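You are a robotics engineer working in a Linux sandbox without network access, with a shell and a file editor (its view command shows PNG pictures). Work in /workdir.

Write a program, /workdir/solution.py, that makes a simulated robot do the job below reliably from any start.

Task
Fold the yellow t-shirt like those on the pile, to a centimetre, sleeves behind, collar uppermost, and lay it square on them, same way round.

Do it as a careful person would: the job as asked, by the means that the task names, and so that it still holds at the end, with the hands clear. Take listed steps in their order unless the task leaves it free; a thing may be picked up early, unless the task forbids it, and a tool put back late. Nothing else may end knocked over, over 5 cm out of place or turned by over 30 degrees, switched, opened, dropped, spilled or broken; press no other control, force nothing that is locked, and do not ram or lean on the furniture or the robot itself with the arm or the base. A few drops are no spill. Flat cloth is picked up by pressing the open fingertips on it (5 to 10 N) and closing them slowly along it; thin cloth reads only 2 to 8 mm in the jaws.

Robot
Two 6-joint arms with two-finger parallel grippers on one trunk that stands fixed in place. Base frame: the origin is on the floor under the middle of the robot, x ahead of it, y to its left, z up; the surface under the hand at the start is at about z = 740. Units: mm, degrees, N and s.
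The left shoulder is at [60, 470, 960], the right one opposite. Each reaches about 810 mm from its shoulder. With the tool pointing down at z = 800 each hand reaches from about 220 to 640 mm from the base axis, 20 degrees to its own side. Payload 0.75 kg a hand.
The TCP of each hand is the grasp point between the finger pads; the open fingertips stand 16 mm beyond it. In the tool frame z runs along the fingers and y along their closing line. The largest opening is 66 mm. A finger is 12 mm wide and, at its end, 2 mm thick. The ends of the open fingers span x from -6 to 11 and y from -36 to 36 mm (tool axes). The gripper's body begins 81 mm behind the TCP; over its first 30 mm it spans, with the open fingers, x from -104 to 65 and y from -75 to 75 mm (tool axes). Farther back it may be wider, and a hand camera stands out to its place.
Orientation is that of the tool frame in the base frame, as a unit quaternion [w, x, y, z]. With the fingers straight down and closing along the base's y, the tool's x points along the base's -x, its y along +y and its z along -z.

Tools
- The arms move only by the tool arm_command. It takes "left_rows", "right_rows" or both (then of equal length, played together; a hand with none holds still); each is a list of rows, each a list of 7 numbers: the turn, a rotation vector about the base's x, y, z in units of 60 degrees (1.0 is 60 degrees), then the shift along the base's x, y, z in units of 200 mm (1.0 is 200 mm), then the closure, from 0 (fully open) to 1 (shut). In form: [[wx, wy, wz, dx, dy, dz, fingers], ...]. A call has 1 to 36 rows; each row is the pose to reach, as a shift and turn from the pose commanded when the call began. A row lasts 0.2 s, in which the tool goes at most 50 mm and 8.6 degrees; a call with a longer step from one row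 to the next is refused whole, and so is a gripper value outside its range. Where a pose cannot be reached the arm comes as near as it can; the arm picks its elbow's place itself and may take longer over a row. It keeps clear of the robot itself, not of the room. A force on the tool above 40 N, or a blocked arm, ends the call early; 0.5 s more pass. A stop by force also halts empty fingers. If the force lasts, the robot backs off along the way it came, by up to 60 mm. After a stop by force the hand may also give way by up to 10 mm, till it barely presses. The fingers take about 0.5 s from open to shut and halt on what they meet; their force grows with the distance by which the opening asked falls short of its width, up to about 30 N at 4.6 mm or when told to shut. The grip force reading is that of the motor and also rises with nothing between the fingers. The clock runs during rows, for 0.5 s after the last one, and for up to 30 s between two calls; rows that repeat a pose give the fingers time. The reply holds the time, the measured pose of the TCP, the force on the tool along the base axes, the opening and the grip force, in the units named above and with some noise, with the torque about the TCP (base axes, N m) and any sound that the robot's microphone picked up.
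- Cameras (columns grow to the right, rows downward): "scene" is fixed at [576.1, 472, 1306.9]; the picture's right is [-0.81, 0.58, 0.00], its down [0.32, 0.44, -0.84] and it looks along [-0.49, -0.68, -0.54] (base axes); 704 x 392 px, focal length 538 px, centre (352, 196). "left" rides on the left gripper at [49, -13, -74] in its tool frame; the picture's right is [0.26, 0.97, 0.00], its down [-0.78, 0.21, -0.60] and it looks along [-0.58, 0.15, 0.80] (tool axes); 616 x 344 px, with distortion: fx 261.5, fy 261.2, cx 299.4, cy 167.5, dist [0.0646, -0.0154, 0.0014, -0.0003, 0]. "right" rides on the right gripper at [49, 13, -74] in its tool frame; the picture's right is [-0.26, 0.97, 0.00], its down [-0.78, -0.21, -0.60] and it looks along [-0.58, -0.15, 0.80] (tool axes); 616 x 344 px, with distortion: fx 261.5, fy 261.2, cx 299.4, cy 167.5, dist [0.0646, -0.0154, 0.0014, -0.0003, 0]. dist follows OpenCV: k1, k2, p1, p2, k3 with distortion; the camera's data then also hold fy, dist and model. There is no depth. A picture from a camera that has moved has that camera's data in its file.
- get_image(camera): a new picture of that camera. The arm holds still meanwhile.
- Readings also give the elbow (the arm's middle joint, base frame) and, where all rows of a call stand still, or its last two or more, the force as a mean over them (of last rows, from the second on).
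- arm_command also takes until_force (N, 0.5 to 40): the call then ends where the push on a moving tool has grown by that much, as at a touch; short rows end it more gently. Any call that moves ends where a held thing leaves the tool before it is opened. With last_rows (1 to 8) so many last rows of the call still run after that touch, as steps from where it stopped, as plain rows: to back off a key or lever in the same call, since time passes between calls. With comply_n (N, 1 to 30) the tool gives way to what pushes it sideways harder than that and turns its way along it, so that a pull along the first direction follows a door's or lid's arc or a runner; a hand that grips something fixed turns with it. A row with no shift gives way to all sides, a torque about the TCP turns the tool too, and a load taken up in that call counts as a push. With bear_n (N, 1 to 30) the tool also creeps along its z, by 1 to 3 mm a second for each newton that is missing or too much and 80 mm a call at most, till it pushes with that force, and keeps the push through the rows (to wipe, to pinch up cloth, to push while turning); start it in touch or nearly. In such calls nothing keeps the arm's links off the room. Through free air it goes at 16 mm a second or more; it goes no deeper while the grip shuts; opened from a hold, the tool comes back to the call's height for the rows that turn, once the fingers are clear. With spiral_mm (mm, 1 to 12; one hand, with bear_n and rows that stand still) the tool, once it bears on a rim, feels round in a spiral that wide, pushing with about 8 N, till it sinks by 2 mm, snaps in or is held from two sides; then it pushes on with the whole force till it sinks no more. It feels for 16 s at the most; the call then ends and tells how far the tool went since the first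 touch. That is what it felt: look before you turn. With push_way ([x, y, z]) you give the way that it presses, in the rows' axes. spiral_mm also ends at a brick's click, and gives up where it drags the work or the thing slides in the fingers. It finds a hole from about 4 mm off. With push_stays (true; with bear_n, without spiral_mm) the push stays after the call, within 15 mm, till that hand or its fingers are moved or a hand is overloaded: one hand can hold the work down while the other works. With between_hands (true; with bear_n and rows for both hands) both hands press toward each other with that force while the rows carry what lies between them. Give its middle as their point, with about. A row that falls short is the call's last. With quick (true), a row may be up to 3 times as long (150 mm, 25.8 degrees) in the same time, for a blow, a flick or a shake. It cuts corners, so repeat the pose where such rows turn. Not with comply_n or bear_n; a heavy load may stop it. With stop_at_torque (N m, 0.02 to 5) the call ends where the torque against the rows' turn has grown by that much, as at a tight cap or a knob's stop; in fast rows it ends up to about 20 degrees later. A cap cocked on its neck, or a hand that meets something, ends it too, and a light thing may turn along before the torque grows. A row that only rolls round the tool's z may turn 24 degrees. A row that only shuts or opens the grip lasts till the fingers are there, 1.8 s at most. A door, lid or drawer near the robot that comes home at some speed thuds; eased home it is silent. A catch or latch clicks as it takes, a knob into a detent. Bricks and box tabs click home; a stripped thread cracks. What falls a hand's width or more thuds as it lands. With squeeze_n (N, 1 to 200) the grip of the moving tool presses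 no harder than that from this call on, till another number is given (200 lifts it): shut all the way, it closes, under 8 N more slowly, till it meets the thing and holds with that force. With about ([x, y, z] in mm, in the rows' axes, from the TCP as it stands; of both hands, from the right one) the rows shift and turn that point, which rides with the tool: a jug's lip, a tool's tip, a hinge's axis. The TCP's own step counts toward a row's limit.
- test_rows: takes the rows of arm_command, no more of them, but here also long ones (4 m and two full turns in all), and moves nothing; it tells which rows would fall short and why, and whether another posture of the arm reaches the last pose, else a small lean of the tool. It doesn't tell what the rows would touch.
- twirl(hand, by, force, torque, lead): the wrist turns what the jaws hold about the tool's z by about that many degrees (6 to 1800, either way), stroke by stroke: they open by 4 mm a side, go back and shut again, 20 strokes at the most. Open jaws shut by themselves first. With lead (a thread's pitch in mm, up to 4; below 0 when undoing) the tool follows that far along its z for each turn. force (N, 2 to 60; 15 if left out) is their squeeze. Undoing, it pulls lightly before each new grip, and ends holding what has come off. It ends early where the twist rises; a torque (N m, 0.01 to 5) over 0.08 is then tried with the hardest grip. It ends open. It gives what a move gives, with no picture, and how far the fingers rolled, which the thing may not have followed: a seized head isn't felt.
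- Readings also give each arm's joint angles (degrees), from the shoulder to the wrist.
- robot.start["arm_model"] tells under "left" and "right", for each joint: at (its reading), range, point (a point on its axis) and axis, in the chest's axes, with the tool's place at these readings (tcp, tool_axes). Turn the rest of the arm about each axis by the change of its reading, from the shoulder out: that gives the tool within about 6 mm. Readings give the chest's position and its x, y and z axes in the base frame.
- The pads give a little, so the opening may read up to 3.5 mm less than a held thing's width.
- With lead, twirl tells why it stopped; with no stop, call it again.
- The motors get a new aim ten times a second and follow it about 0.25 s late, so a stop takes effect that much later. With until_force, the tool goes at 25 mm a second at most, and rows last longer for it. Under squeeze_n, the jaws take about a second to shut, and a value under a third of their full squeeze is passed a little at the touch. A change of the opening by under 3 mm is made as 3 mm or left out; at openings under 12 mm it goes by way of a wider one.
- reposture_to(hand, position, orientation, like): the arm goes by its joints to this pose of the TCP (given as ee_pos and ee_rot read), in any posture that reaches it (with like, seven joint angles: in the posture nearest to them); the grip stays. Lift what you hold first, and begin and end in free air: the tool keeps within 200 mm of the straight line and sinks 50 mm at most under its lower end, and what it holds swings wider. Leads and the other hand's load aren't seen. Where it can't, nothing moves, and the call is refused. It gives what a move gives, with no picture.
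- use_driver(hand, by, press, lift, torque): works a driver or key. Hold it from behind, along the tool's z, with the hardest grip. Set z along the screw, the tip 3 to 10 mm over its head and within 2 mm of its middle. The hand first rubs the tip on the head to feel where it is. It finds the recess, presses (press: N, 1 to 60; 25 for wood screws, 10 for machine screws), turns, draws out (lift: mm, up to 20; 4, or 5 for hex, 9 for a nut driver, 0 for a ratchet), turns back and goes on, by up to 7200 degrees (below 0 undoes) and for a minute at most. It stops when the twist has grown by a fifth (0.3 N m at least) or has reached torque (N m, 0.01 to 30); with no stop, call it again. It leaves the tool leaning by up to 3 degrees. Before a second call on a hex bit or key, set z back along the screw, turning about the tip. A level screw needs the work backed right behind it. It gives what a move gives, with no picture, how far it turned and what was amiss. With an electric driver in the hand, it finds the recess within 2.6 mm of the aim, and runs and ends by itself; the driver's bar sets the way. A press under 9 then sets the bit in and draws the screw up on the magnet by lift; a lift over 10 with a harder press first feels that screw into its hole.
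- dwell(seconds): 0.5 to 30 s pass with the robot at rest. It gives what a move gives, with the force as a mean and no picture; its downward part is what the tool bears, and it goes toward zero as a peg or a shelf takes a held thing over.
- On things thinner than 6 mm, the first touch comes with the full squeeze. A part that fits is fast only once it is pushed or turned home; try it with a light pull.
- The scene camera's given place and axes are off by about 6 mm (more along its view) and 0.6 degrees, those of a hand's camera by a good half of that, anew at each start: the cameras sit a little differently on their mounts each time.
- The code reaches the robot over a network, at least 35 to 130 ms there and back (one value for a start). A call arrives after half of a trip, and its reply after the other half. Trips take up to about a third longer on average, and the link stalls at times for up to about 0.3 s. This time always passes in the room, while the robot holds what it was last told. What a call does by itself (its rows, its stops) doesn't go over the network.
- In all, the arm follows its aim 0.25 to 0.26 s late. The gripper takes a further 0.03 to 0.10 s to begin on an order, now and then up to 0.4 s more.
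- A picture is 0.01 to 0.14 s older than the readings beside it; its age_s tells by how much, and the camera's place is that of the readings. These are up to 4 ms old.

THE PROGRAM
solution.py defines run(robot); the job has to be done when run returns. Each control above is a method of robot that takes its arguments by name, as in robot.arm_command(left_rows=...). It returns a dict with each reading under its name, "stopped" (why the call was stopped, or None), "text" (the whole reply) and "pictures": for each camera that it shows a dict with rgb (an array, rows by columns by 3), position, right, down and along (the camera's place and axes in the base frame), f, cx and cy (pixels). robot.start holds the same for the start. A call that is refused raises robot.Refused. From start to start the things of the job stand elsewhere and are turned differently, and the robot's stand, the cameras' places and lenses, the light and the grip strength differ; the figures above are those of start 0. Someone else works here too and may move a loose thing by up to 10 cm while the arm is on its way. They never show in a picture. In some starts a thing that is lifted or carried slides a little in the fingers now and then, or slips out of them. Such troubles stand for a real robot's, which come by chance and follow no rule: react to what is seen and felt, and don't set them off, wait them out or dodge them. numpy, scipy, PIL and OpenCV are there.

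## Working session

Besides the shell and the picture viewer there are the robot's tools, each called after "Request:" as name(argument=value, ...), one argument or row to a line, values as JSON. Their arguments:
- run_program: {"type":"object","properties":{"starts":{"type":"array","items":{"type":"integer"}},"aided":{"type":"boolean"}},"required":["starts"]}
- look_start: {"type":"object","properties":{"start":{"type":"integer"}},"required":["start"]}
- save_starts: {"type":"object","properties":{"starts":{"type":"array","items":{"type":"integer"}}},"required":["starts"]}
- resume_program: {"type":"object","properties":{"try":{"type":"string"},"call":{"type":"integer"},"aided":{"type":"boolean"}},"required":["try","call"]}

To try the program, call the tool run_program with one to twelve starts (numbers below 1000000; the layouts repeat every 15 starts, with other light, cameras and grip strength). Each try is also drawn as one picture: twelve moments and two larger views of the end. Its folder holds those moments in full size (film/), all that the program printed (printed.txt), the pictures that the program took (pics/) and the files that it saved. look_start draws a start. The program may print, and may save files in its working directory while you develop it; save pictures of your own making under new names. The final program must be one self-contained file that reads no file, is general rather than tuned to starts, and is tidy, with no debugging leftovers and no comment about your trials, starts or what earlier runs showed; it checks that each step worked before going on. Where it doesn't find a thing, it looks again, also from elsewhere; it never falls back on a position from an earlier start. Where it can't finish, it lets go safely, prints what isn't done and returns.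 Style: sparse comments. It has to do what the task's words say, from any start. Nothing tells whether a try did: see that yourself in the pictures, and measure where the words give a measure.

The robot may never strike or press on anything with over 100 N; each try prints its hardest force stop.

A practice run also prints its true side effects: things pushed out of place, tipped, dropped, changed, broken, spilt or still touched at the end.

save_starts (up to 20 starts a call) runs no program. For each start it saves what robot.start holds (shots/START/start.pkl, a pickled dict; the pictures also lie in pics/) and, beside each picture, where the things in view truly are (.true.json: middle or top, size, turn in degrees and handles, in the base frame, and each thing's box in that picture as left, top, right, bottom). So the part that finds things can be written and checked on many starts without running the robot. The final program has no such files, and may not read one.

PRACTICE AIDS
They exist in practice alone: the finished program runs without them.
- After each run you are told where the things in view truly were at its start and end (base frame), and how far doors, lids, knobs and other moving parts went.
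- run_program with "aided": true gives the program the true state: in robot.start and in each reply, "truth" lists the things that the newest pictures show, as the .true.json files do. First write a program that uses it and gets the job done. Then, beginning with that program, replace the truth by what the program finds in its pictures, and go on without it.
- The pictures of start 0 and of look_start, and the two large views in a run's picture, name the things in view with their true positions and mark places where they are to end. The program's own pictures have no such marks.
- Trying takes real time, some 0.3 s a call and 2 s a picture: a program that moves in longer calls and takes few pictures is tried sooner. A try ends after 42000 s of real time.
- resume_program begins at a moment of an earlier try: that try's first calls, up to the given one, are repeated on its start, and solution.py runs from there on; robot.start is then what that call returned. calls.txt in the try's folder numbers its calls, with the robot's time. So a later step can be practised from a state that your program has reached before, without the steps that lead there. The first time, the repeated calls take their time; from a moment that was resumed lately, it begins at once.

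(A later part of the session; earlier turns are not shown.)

```bash
cd /workdir; cat src/job.py
```

```text
COLLAR_X = 250.0
PILE_TOP = 61.0


class Job:
    def __init__(self, robot):
        self.rig = Rig(robot)
        self.arms = self.rig.arms
        self.home = self.pile = self.shirt = None
        self.stacked, self.outline = False, FOLDED
        self.deeper = 0.0

    def retry(self, step, tries=3):
        """Does a step; if it goes wrong, lets go, looks again and repeats it with a deeper pinch."""
        for count in range(tries):
            self.deeper = 4.0 * count
            try:
                return step()
            except Trouble as why:
                print(f"{step.__name__}: {why}")
                self.release()
                if count == tries - 1:
                    raise Trouble(f"{step.__name__} failed") from why
                self.look_at_shirt()

    def release(self):
        """Sets down what the hands hold and lifts them clear."""
        rig, paths = self.rig, {}
        for h in HANDS:
            xy, height = rig.tip(h)[:2], rig.tip(h)[2] - TABLE
            floor = 25 + PILE_TOP * (self.pile is not None and np.abs(self.pile.local(xy)).max() < 150)
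            low = min(height, floor) if rig.holds(h) else height
            paths[h] = [(at(xy, low),), (None, None, 0.5), (None,), (at(xy, max(low, 160)),)]
        try:
            rig.follow(paths)
        except Trouble:
            rig.follow({h: [(rig.tip(h) + 60 * UP, None, 0.5)] for h in HANDS})

    # Looking

    def overview(self):
        """Views of the whole table, from new places until they show both the shirt and the pile."""
        views = []
        for x, y, lean in ((275, 330, -20), (400, 200, -20), (400, 480, -10)):
            views += look(self.rig, {h: (at((x, SIDE[h] * y), 340), tool(0, lean), 0) for h in HANDS})
            views.append(self.rig.view("scene"))
            try:
                return views, find_shirt(views, 10).middle, find_pile(views).middle
            except Trouble as why:
                print(why)
        raise Trouble("the shirt or the pile can't be found")

    def get_bearings(self):
        rig, left, right = self.rig, self.arms["left"], self.arms["right"]
        views, heap, pile = self.overview()
        heap, pile = at(heap, 20), at(pile, 60)
        for swing in (0, 30):
            views += look(rig, {"left": (at((480, 330), 280), tool(swing - 100, -15), 0),
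                                "right": peer(right, pile, 90 - swing, 25, 300)})
            views += look(rig, {"left": peer(left, heap, -10 - swing, 5, 250),
                                "right": peer(right, pile, swing, 0, 260)})
            views += look(rig, {h: peer(self.arms[h], heap, SIDE[h] * (swing - 90), 35, 280) for h in HANDS})
            errors, agreed = calibrate(views, rig.errors)
            note("cal", agreed)  #D
            if agreed > 60:
                break
        else:
            raise Trouble("the cameras can't be set against the table")
        rig.adopt(errors)
        self.shirt, top = find_shirt(views[-4:], 10), find_pile(views)
        angle = -cv2.minAreaRect(np.float32(top.rim[:, ::-1]))[2]
        self.home = self.pile = min((top.fit(FOLDED, Frame(top.middle, angle + a)) for a in range(0, 360, 90)),
                                    key=lambda fit: fit[1])[0]
        note("home", self.home.origin, self.home.angle)  #D
        tint, bare = carve(views, 0, "tinted"), (self.shirt.field < -30) & (top.field < -36)
        self.free, seen_free = (-depth_map(ndimage.binary_opening(blocked & bare, iterations=7))
                                for blocked in (~(tint < 0.3), tint > 0.3))
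        lane = np.stack(np.meshgrid(np.arange(380, 680, 20), np.arange(-150, 151, 20)), -1)
        y = max(range(25, -40, -5), key=lambda y: min(MAP.sample(seen_free, lane + [0, y]).min(), 40))
        self.frame = self.place = Frame((COLLAR_X, y), 0)
        note("place", y)  #D

    def look_at_shirt(self, middle=190.0, end=100.0, height=4.0):
        try:
            self.shirt = survey(self.rig, self.frame, middle, end, height)
            if self.shirt.in_view > 0.85:
                SPY.show()  #D
                return
            centre = self.shirt.middle
        except Trouble:
            centre = self.overview()[1]
        note("look again", centre)  #D
        self.shirt = survey(self.rig, Frame(centre, 0), 0, -60, height)

    def look_at_pile(self, guess):
        """Finds the pile near guess by its top shirt."""
        arm, views = self.arms["right"], []
        for swing, distance in ((0, 320), (60, 380), (-50, 400)):
            yaw = bearing(guess.origin - arm.shoulder[:2]) + swing
            views += look(self.rig, {"right": peer(arm, at(guess.origin, 60), yaw, 12, distance)})
            try:
                top = find_shirt(views, PILE_TOP + 12) if self.stacked else find_pile(views)
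            except Trouble:
                continue
            guess, gap = top.fit(self.outline, Frame(top.middle, guess.angle))
            note("pile seen", guess.origin.round(), round(guess.angle), round(gap, 1), round(top.in_view, 2)); SPY.pile()  #D
            if top.in_view > (0.55 if swing < 0 else 0.75) and gap < (8 if self.stacked else 4):
                self.pile = guess
                return
        raise Trouble("the pile can't be made out")

    def follow_pile(self):
        """Looks at the pile again. If someone has moved it, that move stays."""
        before = self.pile
        self.look_at_pile(before)
        if np.linalg.norm(self.pile.origin - before.origin) > 30:
            self.home = Frame(self.home.origin + self.pile.origin - before.origin,
                              self.home.angle + self.pile.angle - before.angle)

    def body(self):
        """The frame at the middle of the hem, if the shirt's body lies open and face down."""
        shirt, E = self.shirt, Frame(self.shirt.middle, self.frame.angle)
        E, gap = shirt.fit(BODY, Frame(E((np.median(shirt.edge(E, [-60, 0, 60], (1, 0))), 0)), E.angle))
        note("hem", E.origin.round(), round(E.angle, 1), round(gap, 1), shirt.print_area())  #D
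        if gap > 8 or shirt.edge(E, 0, (-1, 0)) < 190 or shirt.print_area() > 1000:
            raise Trouble("the shirt's body doesn't lie open and face down")
        return E

    # The pile

    def shift_pile(self, faults):
        """Slides the pile until none of faults(place, angle) is above zero, and tells the worst that is left."""
        def miss(place, angle):
            beyond = sum(np.maximum(fault + 10, 0) ** 2 for fault in faults(place, angle))
            return np.sqrt(beyond) + 0.04 * self.astray(place, angle)

        def worst():
            return max(faults(complex(*self.pile.origin), self.pile.angle))

        free = self.free if self.stacked else np.minimum(self.free, -self.shirt.field)
        if worst() > 0:
            self.follow_pile()
        for _ in range(7):
            plan = plan_push(self.arms, self.pile, miss, lambda xy: MAP.sample(free, xy)) if worst() > 0 else None
            if plan is None:
                break
            note("push", *[np.round(p, 1) if not isinstance(p, str) else p for p in plan])  #D
            try:
                push(self.rig, *plan[:4])
            except Trouble as why:
                print(f"push: {why}")
                self.release()
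            self.look_at_pile(Frame(pairs(plan[4]), plan[5]))
        note("SHIFTED", round(worst()))  #D
        return worst()

    def astray(self, place, angle):
        return np.hypot(abs(place - complex(*self.home.origin)), 1.4 * (angle - self.home.angle))

    def intrusion(self, place, angle):
        """How far the pile reaches into the room that the spread shirt needs."""
        reach = HALF[1] * abs(np.cos(np.radians(angle))) + HALF[0] * abs(np.sin(np.radians(angle)))
        return np.imag(place) + reach + 240 - self.place.origin[1]

    def clear_room(self):
        self.shift_pile(lambda place, angle: [self.intrusion(place, angle)])

    def fetch_pile(self):
        """Slides the pile to where both hands can lay the folded shirt on it."""
        G, length, _ = self.packet()
        corner, shoulder = complex(*G((0, -66))), complex(*self.arms["left"].shoulder[:2])

        def faults(place, angle):
            far, near, other = (place + spin(angle) * p for p in (120 + 66j, -90 + 66j, -90 - 66j))
            gap = np.imag((corner - place) / spin(angle)) - HALF[1]
            return [50 - gap, abs(far - shoulder) - 755, abs(near - shoulder) - 735,
                    220 - np.minimum(np.real(near), np.real(other)), 2 * (abs(angle - 10) - 28)]
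        if self.shift_pile(faults) > 25:
            raise Trouble("the pile can't be brought into reach of both hands")

    def return_pile(self):
        if self.home and self.shift_pile(lambda place, angle: [self.astray(place, angle) - 22]) > 18:
            raise Trouble("the pile isn't back in its place")

    # Laying the shirt flat

    def spread(self):
        """Lifts the shirt by both cuffs and lays it out toward the robot."""
        rig, centre = self.rig, at(self.shirt.middle, 20)
        views = look(rig, {h: peer(self.arms[h], centre, -90 * SIDE[h], 28, 340) for h in HANDS})
        self.shirt = find_shirt(views + look(rig, {"left": peer(self.arms["left"], centre, -10, 5, 330)}), 10)
        grips = {h: Grip(self.arms[h], *cuff, 10, 0, centred=True) for h, cuff in cuffs(self.shirt).items()}
        note("cuffs", [(g.spot.round(), round(g.angle), g.gap) for g in grips.values()])  #D
        pinch(rig, grips, 4)
        y = self.place.origin[1] + max(self.intrusion(complex(*self.pile.origin), self.pile.angle), 0)
        middle = np.mean([g.spot for g in grips.values()], axis=0)
        half = max(120, np.linalg.norm(grips["left"].spot - middle))
        shake = [(520, 185, 350 + dz) for dz in (-45, 0, -45, 0, -45, 0)] * (self.deeper > 0)
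        way = [(520, 180, 350), *shake, (610, 188, 322), (610, 188, 322), (580, 188, 268), (350, 190, 60), (295, 190, 20)]
        rig.follow({h: [(at(middle + [0, s * half], 150), tool(-90 * s, 25)),
                        *((at((x, y + s * w), z),) for x, w, z in way), (None, None, 0.6),
                        (at((295, y + s * 205), 24), None, 0.4), (at((295, y + s * 215), 110),)]
                    for h, s in SIDE.items()})
        self.frame = self.place
        self.look_at_shirt()
        self.body()

    def draw(self, beyond=0.0):
        """Draws the shirt by the corners of its hem to its place for folding."""
        E, grips, ends = self.body(), {}, {}
        for h, s in SIDE.items():
            w = self.shirt.edge(E, -24, (0, s)) - 20 - self.deeper
            grips[h] = Grip(self.arms[h], E((-24, s * w)), E.angle - 100 * s, 38 + self.deeper, 10)
        half = np.linalg.norm(grips["left"].spot - grips["right"].spot) / 2
        for h, s in SIDE.items():
            end = self.place((LENGTH + beyond - 24, s * (half + V["dwide"])))
            ends[h] = end, 80 * s, upright(self.arms[h], at(end, 10), -100 * s, 10)
        pinch(self.rig, grips)
        self.rig.follow({h: [(at(end, 20), R)] for h, (end, _, R) in ends.items()}, 25)
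        let_go(self.rig, ends, 12, 0.3)
        self.look_at_shirt(230, 150)
        self.body()

    def draw_out(self):
        self.draw(V["pull"] + 10)

    def turn_sleeves(self):
        """Turns the sleeves, which have come down flopped onto the back, over toward the robot."""
        E, grips, ends = self.body(), {}, {}
        crease = -self.shirt.edge(E, [-60, 0, 60], (-1, 0)).mean()
        if crease < -340:
            return
        for h, s in SIDE.items():
            span = self.shirt.edge(E, crease + np.arange(25, 90, 10), (0, s)).max()
            w = min(160 + self.deeper, span - 14)
            u = self.shirt.edge(E, s * w, (1, 0))
            if u > crease + 110 and span > w + 20:
                w += 10
                u = self.shirt.edge(E, s * w, (1, 0))
            u = min(u, crease + 110) - 21 - self.deeper / 2
            grips[h] = Grip(self.arms[h], E((u, s * w)), E.angle + 180 + 15 * s, 36, 10)
            ends[h] = E((2 * crease - u - 25 - V["pull"], s * (w + 6))), E.angle + 180, grips[h].R
        pinch(self.rig, grips)
        self.rig.follow({h: arc(g.spot, g.R, ends[h][0], g.R, 45, 22) for h, g in grips.items()}, 35)
        let_go(self.rig, ends, 12, 0.3)
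        self.look_at_shirt()

    def comb(self):
        """One hand holds the hem down while the other strokes the shoulders over toward the robot."""
        rig, E = self.rig, self.body()
        hold, start, back = E((-35, max(0, 8 - E.origin[1]))), E((-200, 0)), -E.axes[0]
        end = E((max(-400, 255 - E.origin[0]), 0))
        R = self.arms["left"].reachable(at(hold, 0), tool(E.angle - 70, 28), 14)
        travel(rig, {"left": (at(hold, 110), R, 1), "right": (at(start - [0, 180], 200), tool(E.angle, -5), 0)})
        rig.follow({"left": [(at(hold, z),) for z in (40, 10, -3, -3)]})
        rig.follow({"right": [(at(start - 20 * back, 100),), (at(start - 20 * back, 30),), (at(start + 20 * back, 30),)]}, 30)
        rig.take_up_error(["right"])
        rig.trim["right"][2] = np.clip(TABLE + 30 - rig.tip("right")[2], -30, 30)
        rig.follow({"right": [(at(start - 10 * back, 30),), (at(start, 5),), (at(end, 5),), (at(end + 8 * back, 50),),
                              (at(end, 130),)]}, 22)
        rig.forget_error()
        rig.follow({"left": [(at(hold, 40),), (at(hold + [0, 40], 150),)], "right": [(None,), (at(end - [0, 100], 200),)]})
        self.look_at_shirt()
        self.check_flat()

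    def check_flat(self):
        E = self.body()
        F, gap = self.shirt.fit(FLAT, Frame(E((-LENGTH, 0)), E.angle))
        note("flat", F.origin.round(), round(F.angle, 1), round(gap, 1))  #D
        if gap > 8:
            raise Trouble("the shirt doesn't lie flat")
        self.frame = F

    def lay_flat(self):
        self.retry(self.spread)
        self.clear_room()
        self.retry(self.draw_out)
        self.retry(self.turn_sleeves)
        self.retry(self.comb, 2)
        if np.abs(self.place.local(self.frame.origin)).max() > 24 or abs(self.frame.angle) > 5:
            self.retry(self.draw)
            self.check_flat()

    # Folding

    def half_widths(self, rows):
        return {h: self.shirt.edge(self.frame, rows, (0, s)) for h, s in SIDE.items()}

    def fold_in(self, hand, start, end, height):
        """Pinches a side at start and lays it over to end; both are along and out from the middle line, and a slant."""
        rig, F, s = self.rig, self.frame, SIDE[hand]
        grip = Grip(self.arms[hand], F((start[0], s * start[1])), F.angle - s * (90 + start[2]), 38 + self.deeper)
        goal = F((end[0], s * end[1]))
        R = upright(self.arms[hand], at(goal, 20), F.angle - s * (90 - end[2]))
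        pinch(rig, {hand: grip})
        rig.follow({hand: arc(grip.spot, grip.R, goal, R, max(0.38 * (start[1] - end[1]) - 20, 33), height + 4)}, 35)
        let_go(rig, {hand: (goal, F.angle - 90 * s, R)}, height, V["brush"])
        self.look_at_shirt(height=6)
        note("widths", *self.half_widths([45, 100, 160, 220, 290, 345]).values())  #D

    def fold_corners(self):
        """Folds the corners of the hem in to the middle, so that the lower half will stay hidden."""
        for h, s in SIDE.items():
            edge = self.half_widths(LENGTH - 35)[h]
            if edge > 105:
                w = edge - 20 - self.deeper
                u = self.shirt.edge(self.frame, s * w, (1, 0)) - V["cu"]
                self.fold_in(h, (u, w, 0), (u + V["cdu"], V["cend"] + self.deeper, 0), 12)
                if self.half_widths(LENGTH - 35)[h] > 105:
                    raise Trouble("a corner of the hem still sticks out")

    def cuff(self, hand):
        """The pinch in the middle of a cuff: along and out from the middle line, and its slant."""
        rim = self.frame.local(self.shirt.rim) * [1, SIDE[hand]]
        rim = rim[(rim[:, 0] > 40) & (rim[:, 0] < 240)]
        corner = rim[rim[:, 1].argmax()]
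        ring = rim[abs(np.linalg.norm(rim - corner, axis=1) - 52) < 3] - corner
        along = unit(ring[np.argmax(ring @ [1, 0.3])])
        spot = corner + V["salong"] * along + (V["sdeep"] + self.deeper) * np.array([along[1], -along[0]])
        return *spot, np.clip(-bearing(along) - 15, 5, 50)

    def fold_sleeves(self):
        rows = np.arange(70, 200, 4)
        for h, other in (HANDS, HANDS[::-1]):
            self.centre_frame()
            widths = self.half_widths(rows)
            if widths[h].max() > 125:
                w, height = V["sw"] + self.deeper, V["sz"]
                if widths[other].max() < 125:
                    w, height = w + 2 * np.clip(V["half"] - widths[other].mean(), -5, 5), height + 4
                note("sleeve", np.round(self.cuff(h)), round(w))  #D
                self.fold_in(h, self.cuff(h), (V["send"], w, 20), height)
                if self.half_widths(rows)[h].max() > 125:
                    raise Trouble("a sleeve still sticks out")
        self.centre_frame()
        if max(edges.max() for edges in self.half_widths(np.arange(50, 350, 20)).values()) > 112:
            raise Trouble("the sides aren't folded in")

    def centre_frame(self):
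        """Sets the frame from the middle of the collar to the middle of the folded-in hem."""
        F, widths = self.frame, self.half_widths([320, 340, 360])
        collar = -np.mean([self.shirt.edge(F, s * np.arange(20, 70, 3), (-1, 0)).max() for s in (1, -1)])
        neck = self.shirt.fit(COLLAR, Frame(F((collar, 0)), F.angle))[0].origin
        self.frame = Frame(neck, bearing(F((340, np.mean(widths["left"] - widths["right"]) / 2)) - neck))
        note("centre", F.local(self.frame.origin).round(), round(self.frame.angle - F.angle, 1))  #D

    def fold_half(self):
        """Draws the shirt taut by its shoulders and lays them over onto the hem."""
        rig, F, shirt, grips, ends, paths = self.rig, self.frame, self.shirt, {}, {}, {}
        deep = 22 + self.deeper
        spans = {h: edge - deep for h, edge in self.half_widths(60).items()}
        w = np.mean([*spans.values()]) + V["hwide"]
        rows = {h: 24 - shirt.edge(F, s * spans[h], (-1, 0)) for h, s in SIDE.items()}
        pull = np.clip(F((V["T"] - min(rows.values()), 0))[0] - V["xend"], 10, F((min(rows.values()), 0))[0] - 238)
        note("half", rows, spans, pull)  #D
        for h, s in SIDE.items():
            arm, u = self.arms[h], rows[h]
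            grips[h] = Grip(arm, F((u, s * spans[h])), F.angle - 45 * s, deep + 22, 10, 3)
            back, end = F((u - pull, s * spans[h])), F((V["T"] - u - pull, s * w))
            ends[h] = end, F.angle + 45 * s, upright(arm, at(end, V["hz"]), F.angle + 45 * s, 20)
            paths[h] = [(at(back, 28),), *arc(back, grips[h].R, end, ends[h][2], V["hrise"], V["hz"] + 10)]
        pinch(rig, grips)
        rig.follow(paths, 35)
        let_go(rig, ends, V["hz"], V["hbrush"])
        self.look_at_packet()
        _, length, width = self.packet()
        if abs(length - 2 * HALF[0]) > 40 or abs(width - 2 * HALF[1]) > 40:
            raise Trouble(f"the folded shirt measures {length:.0f} by {width:.0f} mm")

    def look_at_packet(self):
        self.look_at_shirt(280, 260, 12)

    def packet(self, angle=None):
        """The folded shirt's middle and heading, its length and its width."""
        shirt = self.shirt
        G = Frame(shirt.middle, self.frame.angle if angle is None else angle)
        left, right = (shirt.edge(G, [-55, -30, 0, 30, 55], (0, s)) for s in (1, -1))
        near, far = (shirt.edge(G, [-48, -24, 0, 24, 48], (s, 0)) for s in (-1, 1))
        near, far = (np.mean([edge[:2].max(), edge[3:].max()]) for edge in (near, far))
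        note("packet", G.origin.round(), "L %.0f W %.0f" % (near + far, left.mean() + right.mean()), *(shirt.edge(G, [-48, 0, 48], (s, 0)) for s in (-1, 1)), left, right)  #D
        left, right = left.mean(), right.mean()
        return Frame(G(((far - near) / 2, (left - right) / 2)), G.angle), near + far, left + right

    def stack(self):
        return self.stack_side() if V["side"] else self.stack_drag()

    def stack_drag(self):
        """Draws the folded shirt by the corners of its fold onto the pile."""
        rig, (G, length, _) = self.rig, self.packet()
        pile, deep, grips, ends, paths = self.pile, V["deep"] + self.deeper, {}, {}, {}
        u = deep - self.shirt.edge(G, [-V["w"], V["w"]], (-1, 0)).mean()
        for h, s in SIDE.items():
            w, lean = s * V["w"], 30 if h == "left" else 10
            grips[h] = Grip(self.arms[h], G((u, w)), G.angle, deep + 18, lean, 3)
            last, w = V["bias"] + u, w + s * V["twide"]
            R = tool(pile.angle - 90 * s, lean)
            ends[h] = pile((last, w)), pile.angle + 180, R
            way = ((120, V["high"] - PILE_TOP), (60, V["z1"]), (0, V["z2"]), (last + 25, 55), (last + 4, 24))
            paths[h] = [(at(G((u + 10, w)), 70),), (at(G((u + 40, w)), V["high"]),),
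                        *((at(pile((ahead, w)), PILE_TOP + up), R) for ahead, up in way)]
        pinch(rig, grips)
        if V["film"]: paths = film(rig, paths)  #D
        rig.follow(paths, V["tspeed"])
        let_go(rig, ends, PILE_TOP + V["tz"], V["tbrush"])
        self.stacked = True

    def stack_side(self):
        """Lifts the folded shirt by its sides, where the jaws hold every layer, and lays it on the pile fold first."""
        rig, pile, (G, length, _) = self.rig, self.pile, self.packet()
        u, deep, grips, ends, paths = length / 2 - V["gu"] - self.deeper, V["gdeep"] + self.deeper, {}, {}, {}
        hang, last, first = length / 2 + u, V["bias"] + u, V["down"]
        for h, s in SIDE.items():
            arm, w = self.arms[h], s * (self.shirt.edge(G, u + np.arange(-10, 11, 5), (0, s)).mean() - deep)
            grips[h] = Grip(arm, G((u, w)), G.angle - 90 * s, deep + 18, 10, V["dip"])
            w += s * V["twide"]
            R = turn([0, 0, pile.angle - G.angle]) @ grips[h].R
            R = arm.reachable(at(pile((last, w)), PILE_TOP), turn(np.append(-pile.axes[1], 0) * V["pitch"]) @ R, 16)
            ends[h] = pile((last, w)), pile.angle + 90 * s, R
            paths[h] = [(at(G((u - 10, w)), 80),), (at(G((u - 60, w)), hang),), (at(G((u - 80, w)), PILE_TOP + hang + 25),),
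                        (at(pile((first, w)), PILE_TOP + hang + 25), R)]
            paths[h] += [(at(pile((first + share * (last - first), w)), PILE_TOP + up * hang),)
                         for share, up in ((0, 0.98), (0.3, 0.78), (0.65, 0.52), (0.88, 0.3), (0.97, 0.2))]
        note("grips", [G.local(g.spot).round() for g in grips.values()])  #D
        pinch(rig, grips)
        if V["film"]: paths = film(rig, paths)  #D
        rig.follow(paths, V["tspeed"])
        let_go(rig, ends, PILE_TOP + V["tz"], V["sbrush"])
        self.stacked = True

    def check_stack(self):
        rig, pile, top = self.rig, self.pile, at(self.pile.origin, 70)
        views = look(rig, {h: peer(self.arms[h], top, pile.angle - 90 * SIDE[h], 28, 330) for h in HANDS})
        views += look(rig, {"right": peer(self.arms["right"], top, pile.angle, 8, 330)})
        self.shirt = find_shirt(views, PILE_TOP + 12)
        G, length, width = self.packet(pile.angle)
        self.outline = pile.local(self.shirt.rim[::4])
        note("STACK", pile.local(G.origin).round(), round(length), round(width), pile.origin.round(), round(pile.angle, 1)); SPY.show(); SPY.pile(); SPY.stack()  #D
        print(f"stacked {length:.0f} by {width:.0f} mm, {np.linalg.norm(G.origin - pile.origin):.0f} mm off the pile's middle")

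    def do(self):
        self.get_bearings()
        self.clear_room()
        self.retry(self.lay_flat, 2)
        self.retry(self.fold_corners)
        self.retry(self.fold_sleeves)
        self.retry(self.fold_half, 2)
        self.fetch_pile()
        self.follow_pile()
        self.look_at_packet()
        self.retry(self.stack)
        self.check_stack()


def run(robot):
    robot = spy_on(robot)  #D
    job = Job(robot)
    SPY.rig = job.rig  #D
    if V["resume"]: resume(job)  #D
    for step in (job.do, job.release, job.return_pile, lambda: travel(job.rig, {})):
        try:
            step()
        except (Trouble, robot.Refused) as why:
            print(f"Not done: {why}")
        except Exception: import traceback; print(traceback.format_exc()[-600:])  #D
    SPY.save()  #D
```

Request:
resume_program(
  try="026_start88",
  call=165,
  aided=true,
)

```text
start 88: the program ran to its end; ended at 352 s after 39 calls; force stops 0; side effects: tee pile was pushed out of place; picture: runs/027_start88/film.png
truly, at the start (base frame, mm): small yellow t-shirt middle [367.0, -86.0, 763.0], its own corners (two of the hem, then the upper outer ends) [[276.0, -89.0, 742.0], [335.0, -160.0, 755.0], [406.0, -183.0, 751.0], [352.0, 20.0, 741.0]], the middle of its top edge [467.0, -139.0, 754.0], 24% lying open; folded small t-shirt middle [457.0, -324.0, 791.0], turned -121.0 degrees; folded small t-shirt middle [455.0, -320.0, 770.0], turned -120.0 degrees; folded small t-shirt middle [446.0, -320.0, 750.0], turned -123.0 degrees
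truly, at the end (base frame, mm): small yellow t-shirt middle [321.0, -223.0, 812.0], its own corners (two of the hem, then the upper outer ends) [[376.0, -194.0, 810.0], [372.0, -275.0, 811.0], [347.0, -203.0, 806.0], [312.0, -155.0, 814.0]], the middle of its top edge [415.0, -212.0, 791.0], 32% lying open; folded small t-shirt middle [300.0, -227.0, 791.0], turned -84.0 degrees; folded small t-shirt middle [323.0, -220.0, 770.0], turned -84.0 degrees; folded small t-shirt middle [323.0, -225.0, 750.0], turned -87.0 degrees
stacked 176 by 200 mm, 5 mm off the pile's middle
```

```bash
cd /workdir; cat src/core.py src/prim.py
```

```text
import functools
import itertools
import re

import cv2
import numpy as np
from scipy import ndimage, optimize
from scipy.spatial.transform import Rotation

HANDS = ("left", "right")
SIDE = {"left": 1, "right": -1}
TABLE = 740.0
UP = np.array([0.0, 0.0, 1.0])
TIP = 16.0
JAW = 66.0
SAG = 6.0


class Trouble(Exception):
    pass


def unit(v):
    v = np.asarray(v, float)
    return v / (np.linalg.norm(v, axis=-1, keepdims=True) + 1e-9)


def heading(deg):
    return np.array([np.cos(np.radians(deg)), np.sin(np.radians(deg))])


def bearing(v):
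    return np.degrees(np.arctan2(v[1], v[0]))


def wrap(deg):
    return (deg + 180) % 360 - 180


def at(xy, height):
    return np.array([xy[0], xy[1], TABLE + height])


def turn(rotvec_deg):
    return Rotation.from_rotvec(rotvec_deg, degrees=True).as_matrix()


def turn_between(a, b):
    return Rotation.from_matrix(b @ a.T).as_rotvec(degrees=True)


def tool(yaw, lean=0.0):
    """Fingers down, closing across the heading yaw, with their tips swung ahead by lean."""
    return turn([0, 0, yaw]) @ turn([0, -lean, 0]) @ np.diag([-1.0, 1.0, -1.0])


class Arm:
    """Reach and calibration of one arm. Poses are those of the point between the fingertips."""

    def __init__(self, hand, start):
        model = start["arm_model"][hand]
        points = np.array(model["point"]) + start["chest position"]
        self.side, self.shoulder = SIDE[hand], points[1]
        self.upper = np.linalg.norm(points[3] - points[1])
        self.fore = np.linalg.norm(points[5] - points[3])
        self.length = np.linalg.norm(np.array(model["tcp"]) - model["point"][5]) + TIP
        self.offsets = np.zeros(6)

    def chain(self, tip, R):
        """Joint axes, points on them, and the room left to the arm's limits (about mm)."""
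        wrist = tip - self.length * R[:, 2]
        d = wrist - self.shoulder
        span, out = np.linalg.norm(d), unit(d * [1, 1, 0])
        a, b = self.upper, self.fore
        bend = np.arccos(np.clip((a * a + span * span - b * b) / (2 * a * span), -1, 1))
        drop = np.arctan2(d @ out, d[2]) - bend
        elbow = self.shoulder + a * (np.sin(drop) * out + np.cos(drop) * UP)
        across, forearm = np.cross(UP, out), unit(wrist - elbow)
        hinge = unit(np.cross(forearm, R[:, 2]))
        pitch = np.degrees(np.arccos(np.clip(forearm @ R[:, 2], -1, 1)))
        roll = np.degrees(np.arccos(np.clip(hinge @ R[:, 1], -1, 1)))
        trunk = np.interp(tip[2] - TABLE, (45, 75, 120, 200), (240 + 90 * R[0, 2], 212, 205, 120))
        room = min(a + b - 6 - span, 3 * (80 - np.degrees(drop)), 3 * (123 - pitch), 3 * (pitch - 15),
                   3 * (165 - roll), d @ out - 90, tip[0] - trunk)
        axes = np.array([UP, across, across, forearm, hinge, R[:, 2]])
        return axes, np.array([self.shoulder, self.shoulder, elbow, wrist, wrist, wrist]), room

    def room(self, tip, R):
        return self.chain(tip, R)[2]

    def error(self, tip, R):
        """Turn (degrees) and shift from the read pose to the true one."""
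        axes, points, _ = self.chain(tip, R)
        return self.offsets @ axes, np.radians(self.offsets) @ np.cross(axes, tip - points)

    def reachable(self, tip, R, need=8.0):
        """R, leaned from or to the shoulder as far as it takes to reach tip."""
        axis = np.cross(unit((tip - self.shoulder) * [1, 1, 0]), UP)
        tried = []
        for deg in sorted(range(-30, 62, 2), key=abs):
            Q = turn(axis * deg) @ R
            tried.append((self.room(tip, Q), Q))
            if tried[-1][0] >= need:
                break
        return max(tried, key=lambda t: t[0])[1]


class Rig:
    """Moves both hands along paths given as true fingertip poses."""

    def __init__(self, robot):
        self.robot = robot
        self.reply = robot.start
        self.arms = {h: Arm(h, robot.start) for h in HANDS}
        self.told = {h: self.read(h) for h in HANDS}
        self.goal = {h: self.pose(h) for h in HANDS}
        self.trim = {h: np.zeros(3) for h in HANDS}
        self.closure = {h: float(np.clip(1 - self.opening(h) / JAW, 0, 1)) for h in HANDS}
        self.errors, self.unsure = np.zeros(len(View.SPREAD)), set()

    def adopt(self, errors):
        self.errors = errors
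        for h in HANDS:
            self.arms[h].offsets = errors[View.ERRORS[h]][:6]
            self.goal[h] = self.pose(h)

    def read(self, hand):
        R = Rotation.from_quat(np.roll(self.reply[hand + "_ee_rot"], -1)).as_matrix()
        return np.array(self.reply[hand + "_ee_pos"]) + TIP * R[:, 2], R

    def pose(self, hand):
        tip, R = self.read(hand)
        spin, shift = self.arms[hand].error(tip, R)
        return tip + shift, turn(spin) @ R

    def tip(self, hand):
        return self.pose(hand)[0]

    def opening(self, hand):
        return self.reply[hand + "_opening"]

    def holds(self, hand):
        return self.closure[hand] > 0.9 and self.opening(hand) > 0.8

    def force(self, hand):
        return np.array(self.reply[hand + "_contact_force"])

    def aim(self, hand, tip, R):
        R = self.arms[hand].reachable(tip, R)
        spin, shift = self.arms[hand].error(tip, R)
        return tip - shift + self.trim[hand], turn(-spin) @ R

    def follow(self, paths, speed=45.0):
        """paths: hand -> waypoints (tip, R, closure), passed together; None keeps a value."""
        aims, closure = [], dict(self.closure)
        for i in range(max(map(len, paths.values()))):
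            legs = {}
            for h, path in paths.items():
                begin = (*self.goal[h], closure[h])
                given = (*path[min(i, len(path) - 1)], None, None)
                end = [old if new is None else new for old, new in zip(begin, given)]
                legs[h] = begin, end, turn_between(begin[1], end[1])
                self.goal[h], closure[h] = (np.array(end[0], float), end[1]), end[2]
            steps = max(max(np.linalg.norm(e[0] - b[0]) / speed, np.linalg.norm(w) / 8) for b, e, w in legs.values())
            for u in np.linspace(0, 1, max(1, int(np.ceil(steps - 1e-6))) + 1)[1:]:
                aims.append({h: (*self.aim(h, b[0] + u * (e[0] - b[0]), turn(u * w) @ b[1]), b[2] + u * (e[2] - b[2]))
                             for h, (b, e, w) in legs.items()})
        while aims:
            rows, reached = self._rows(aims)
            done = self._send(rows)
            if self.reply["stopped"]:
                self.goal.update({h: self.pose(h) for h in paths})
                self.forget_error()
                raise Trouble(re.split(r"[;(]", self.reply["stopped"].split(": ", 1)[-1])[0].strip())
            aims = aims[max(1, reached[done - 1]):]

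    def _rows(self, aims):
        """The next call's rows, in steps short enough, and how many aims each row has reached."""
        rows, reached = [{h: (*self.told[h], self.closure[h]) for h in aims[0]}], []
        for count, aim in enumerate(aims):
            last = rows[-1]
            spins = {h: turn_between(last[h][1], aim[h][1]) for h in aim}
            parts = int(np.ceil(max(max((np.linalg.norm(aim[h][0] - last[h][0]) + 2.5) / 49.5,
                                        np.linalg.norm(spins[h]) / 8.5) for h in aim)))
            for u in np.linspace(0, 1, parts + 1)[1:]:
                rows.append({h: (tip + u * (aim[h][0] - tip), turn(u * spins[h]) @ R, c + u * (aim[h][2] - c))
                             for h, (tip, R, c) in last.items()})
                reached.append(count + (u == 1))
        return rows[1:37], reached

    def _send(self, rows):
        """Plays the rows and tells how many of them were done."""
        call = {}
        for h in rows[0]:
            tip0, R0 = self.told[h]
            call[h + "_rows"] = [[*map(float, turn_between(R0, R) / 60),
                                  *map(float, (tip - tip0 - TIP * (R - R0)[:, 2]) / 200),
                                  float(np.clip(closure, 0, 1))] for tip, R, closure in (row[h] for row in rows)]
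        self.reply = self.robot.arm_command(**call)
        cut = re.search(r"(?:stopped in|out of reach).*?row (\d+)", self.reply["text"])
        done = int(np.clip(int(cut.group(1)), 1, len(rows))) if cut else len(rows)
        for h, (tip, R, closure) in rows[done - 1].items():
            if self.reply["stopped"]:
                tip, R = self.read(h)
            elif f"{h} hand out of reach" in self.reply["text"]:
                tip, R = self.read(h)
                tip = tip + SAG * UP
                self.unsure.add(h)
            self.told[h], self.closure[h] = (tip, R), closure
        return done

    def resync(self):
        """After a row fell short the commanded pose isn't known; this sets it anew. For free air only."""
        for h in sorted(self.unsure):
            tip, R = self.told[h]
            try:
                self.reply = self.robot.reposture_to(
                    hand=h, position=(tip - TIP * R[:, 2]).tolist(), like=list(self.reply[h + "_joint angles"]),
                    orientation=np.roll(Rotation.from_matrix(R).as_quat(), 1).tolist())
                self.unsure.remove(h)
                note("resync", h, (self.read(h)[0] - tip).round(), self.reply["text"][:80].replace("\n", " "))  #D
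            except self.robot.Refused as why:
                print(f"resync: {why}")

    def take_up_error(self, hands, gain=0.8):
        """Lets the next aims make up for how far the hands rest beside their goals."""
        for h in hands:
            self.trim[h][:2] = np.clip(self.trim[h] + gain * (self.goal[h][0] - self.tip(h)), -25, 25)[:2]

    def forget_error(self):
        self.trim = {h: np.zeros(3) for h in HANDS}

    def view(self, camera):
        picture = self.robot.get_image(camera=camera)["pictures"][camera]
        mount = (self.arms[camera], self.read(camera)) if camera in HANDS else ()
        return View(camera, picture, *mount).correct(self.errors)


def upright(arm, tip, across, lean=0.0, room=12.0):
    """A reachable tool pose whose fingertips are level and close along the heading across."""
    out = bearing(tip - arm.shoulder)
    yaw = out + wrap(2 * (across + 90 - out)) / 2
    for deg in sorted(np.arange(-24, 48, 2.0), key=lambda deg: max(deg - lean, 3 * (lean - deg))):
        if arm.room(tip, tool(yaw, deg)) >= room:
            return tool(yaw, deg)
    return arm.reachable(tip, tool(yaw, 30 * np.cos(np.radians(yaw - out))), room)


def travel(rig, goals):
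    """Goes through free air, rolling each wrist the way round that its limits allow. An idle hand keeps aside."""
    def roll(arm, tip, R):
        return wrap(bearing(R[:, 1]) - 90 - bearing(tip - arm.shoulder))

    paths = {}
    for h in HANDS:
        tip, R, *closure = goals.get(h, (at((330, SIDE[h] * 380), 300), tool(-SIDE[h] * 20)))
        arm, (tip0, R0) = rig.arms[h], rig.goal[h]
        middle = (tip + tip0) / 2
        middle[2] = max(tip[2], tip0[2])
        Q = turn(turn_between(R0, R) / 2) @ R0
        if abs(roll(arm, tip, R) - roll(arm, tip0, R0)) > 130:
            Q = tool(bearing(middle - arm.shoulder) + (roll(arm, tip, R) + roll(arm, tip0, R0)) / 2)
        paths[h] = [(middle, Q, *closure), (tip, R)]
    rig.follow(paths)
    rig.resync()


class Grip:
    """A pinch of cloth. The inner finger stands at spot while the outer one sweeps inward to it, or both meet there."""

    def __init__(self, arm, spot, inward, gap=38.0, lean=0.0, dip=1.0, centred=False):
        self.arm, self.spot, self.angle, self.gap = arm, np.array(spot, float), inward, gap
        self.sweep = heading(inward) * (0 if centred else 0.5)
        self.R = turn(-dip * np.append(heading(inward + 90), 0)) @ upright(arm, at(spot, 0), inward, lean)

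    def tip(self, opening, height):
        """Where the hand is when its lower fingertip is at that height."""
        lowest = abs(self.R[2, 1]) * opening / 2 + 6 * abs(self.R[2, 0])
        return at(self.spot - self.sweep * opening, height + lowest)


def pinch(rig, grips, rows=3):
    """Presses the open fingertips on the cloth, closes them along it and lifts it a little."""
    travel(rig, {h: (g.tip(g.gap, 130), g.R, 1 - g.gap / JAW) for h, g in grips.items()})
    rig.follow({h: [(g.tip(g.gap, 45),)] for h, g in grips.items()}, 30)
    rig.take_up_error(grips)
    for h in grips:
        sag = rig.goal[h][0][2] - rig.tip(h)[2]
        rig.trim[h][2] = np.clip(sag - np.clip(sag / 2, -4, 4), -25, 25)
    rig.follow({h: [(g.tip(g.gap, z),) for z in (18, 4, -5, -5)] for h, g in grips.items()})
    paths = {}
    for h, g in grips.items():
        low = -5 + np.clip((rig.force(h)[2] - 9) / 2.5, -3, 8)
        paths[h] = [(g.tip(opening, low), turn([0, 0, 0.6 * (-1) ** i]) @ g.R, 1 - opening / JAW)
                    for i, opening in enumerate(np.linspace(g.gap, 0, rows + 1)[1:])]
        paths[h] += [(g.tip(0, z), g.R) for z in (low + 1, low + 3, low + 11, 28)]
    rig.follow(paths)
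    rig.forget_error()
    for h in grips:
        if not rig.holds(h):
            raise Trouble(f"the {h} hand caught no cloth")


def arc(start, R0, end, R, rise, land, count=8):
    """Waypoints of half an ellipse over the table."""
    spin = turn_between(R0, R)
    return [(at(start + (end - start) * (1 - np.cos(a)) / 2, 28 + (land - 28) * a / np.pi + rise * np.sin(a)),
             turn(a / np.pi * spin) @ R0) for a in np.linspace(0, np.pi, count + 2)[1:-1]]


def let_go(rig, ends, height, brush):
    """Opens the jaws at their ends (place, heading, tool pose) and strokes the pinched cloth down along the heading."""
    steps = ((0, 0, 1), (6, 0, 0.8), (13, 0, 0.6), (13 + 10 * brush, 1, 0.6), (13 + 24 * brush, 6, 0.6),
             (13 + 28 * brush, 45, 0.6), (13 + 28 * brush, 90, 0.6))
    rig.take_up_error(ends)
    rig.follow({h: [(at(end + ahead * heading(way), height + up), R, closure) for ahead, up, closure in steps]
                for h, (end, way, R) in ends.items()})
    rig.forget_error()


def peer(arm, target, yaw, tilt=10.0, distance=350.0):
    """The open hand's pose that shows target between its fingers, from at least tilt off the vertical."""
    poses = []
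    for deg in np.arange(tilt, tilt + 21, 4):
        R = tool(yaw, deg - 29) @ turn([0, 0, 15 * arm.side])
        poses.append((target - distance * unit(R @ [-49, 13 * arm.side, 90]), R, 0))
    return max(poses, key=lambda pose: min(arm.room(*pose[:2]), 8))


def look(rig, poses):
    travel(rig, poses)
    return [rig.view(h) for h in poses]


def survey(rig, F, middle=190.0, end=100.0, height=4.0):
    """The shirt as seen from both sides and from above its near end."""
    arms = rig.arms
    views = look(rig, {h: peer(arms[h], at(F((middle, SIDE[h] * 40)), 0), F.angle - 90 * SIDE[h], 24, 370)
                       for h in HANDS})
    near, far = HANDS if F((end, 0))[1] > -40 else HANDS[::-1]
    views += look(rig, {near: peer(arms[near], at(F((end, 0)), 0), F.angle, 8, 340),
                        far: peer(arms[far], at(F((end + 30, SIDE[far] * 170)), 0), F.angle - 60 * SIDE[far], 28, 380)})
    return find_shirt(views, height)
```

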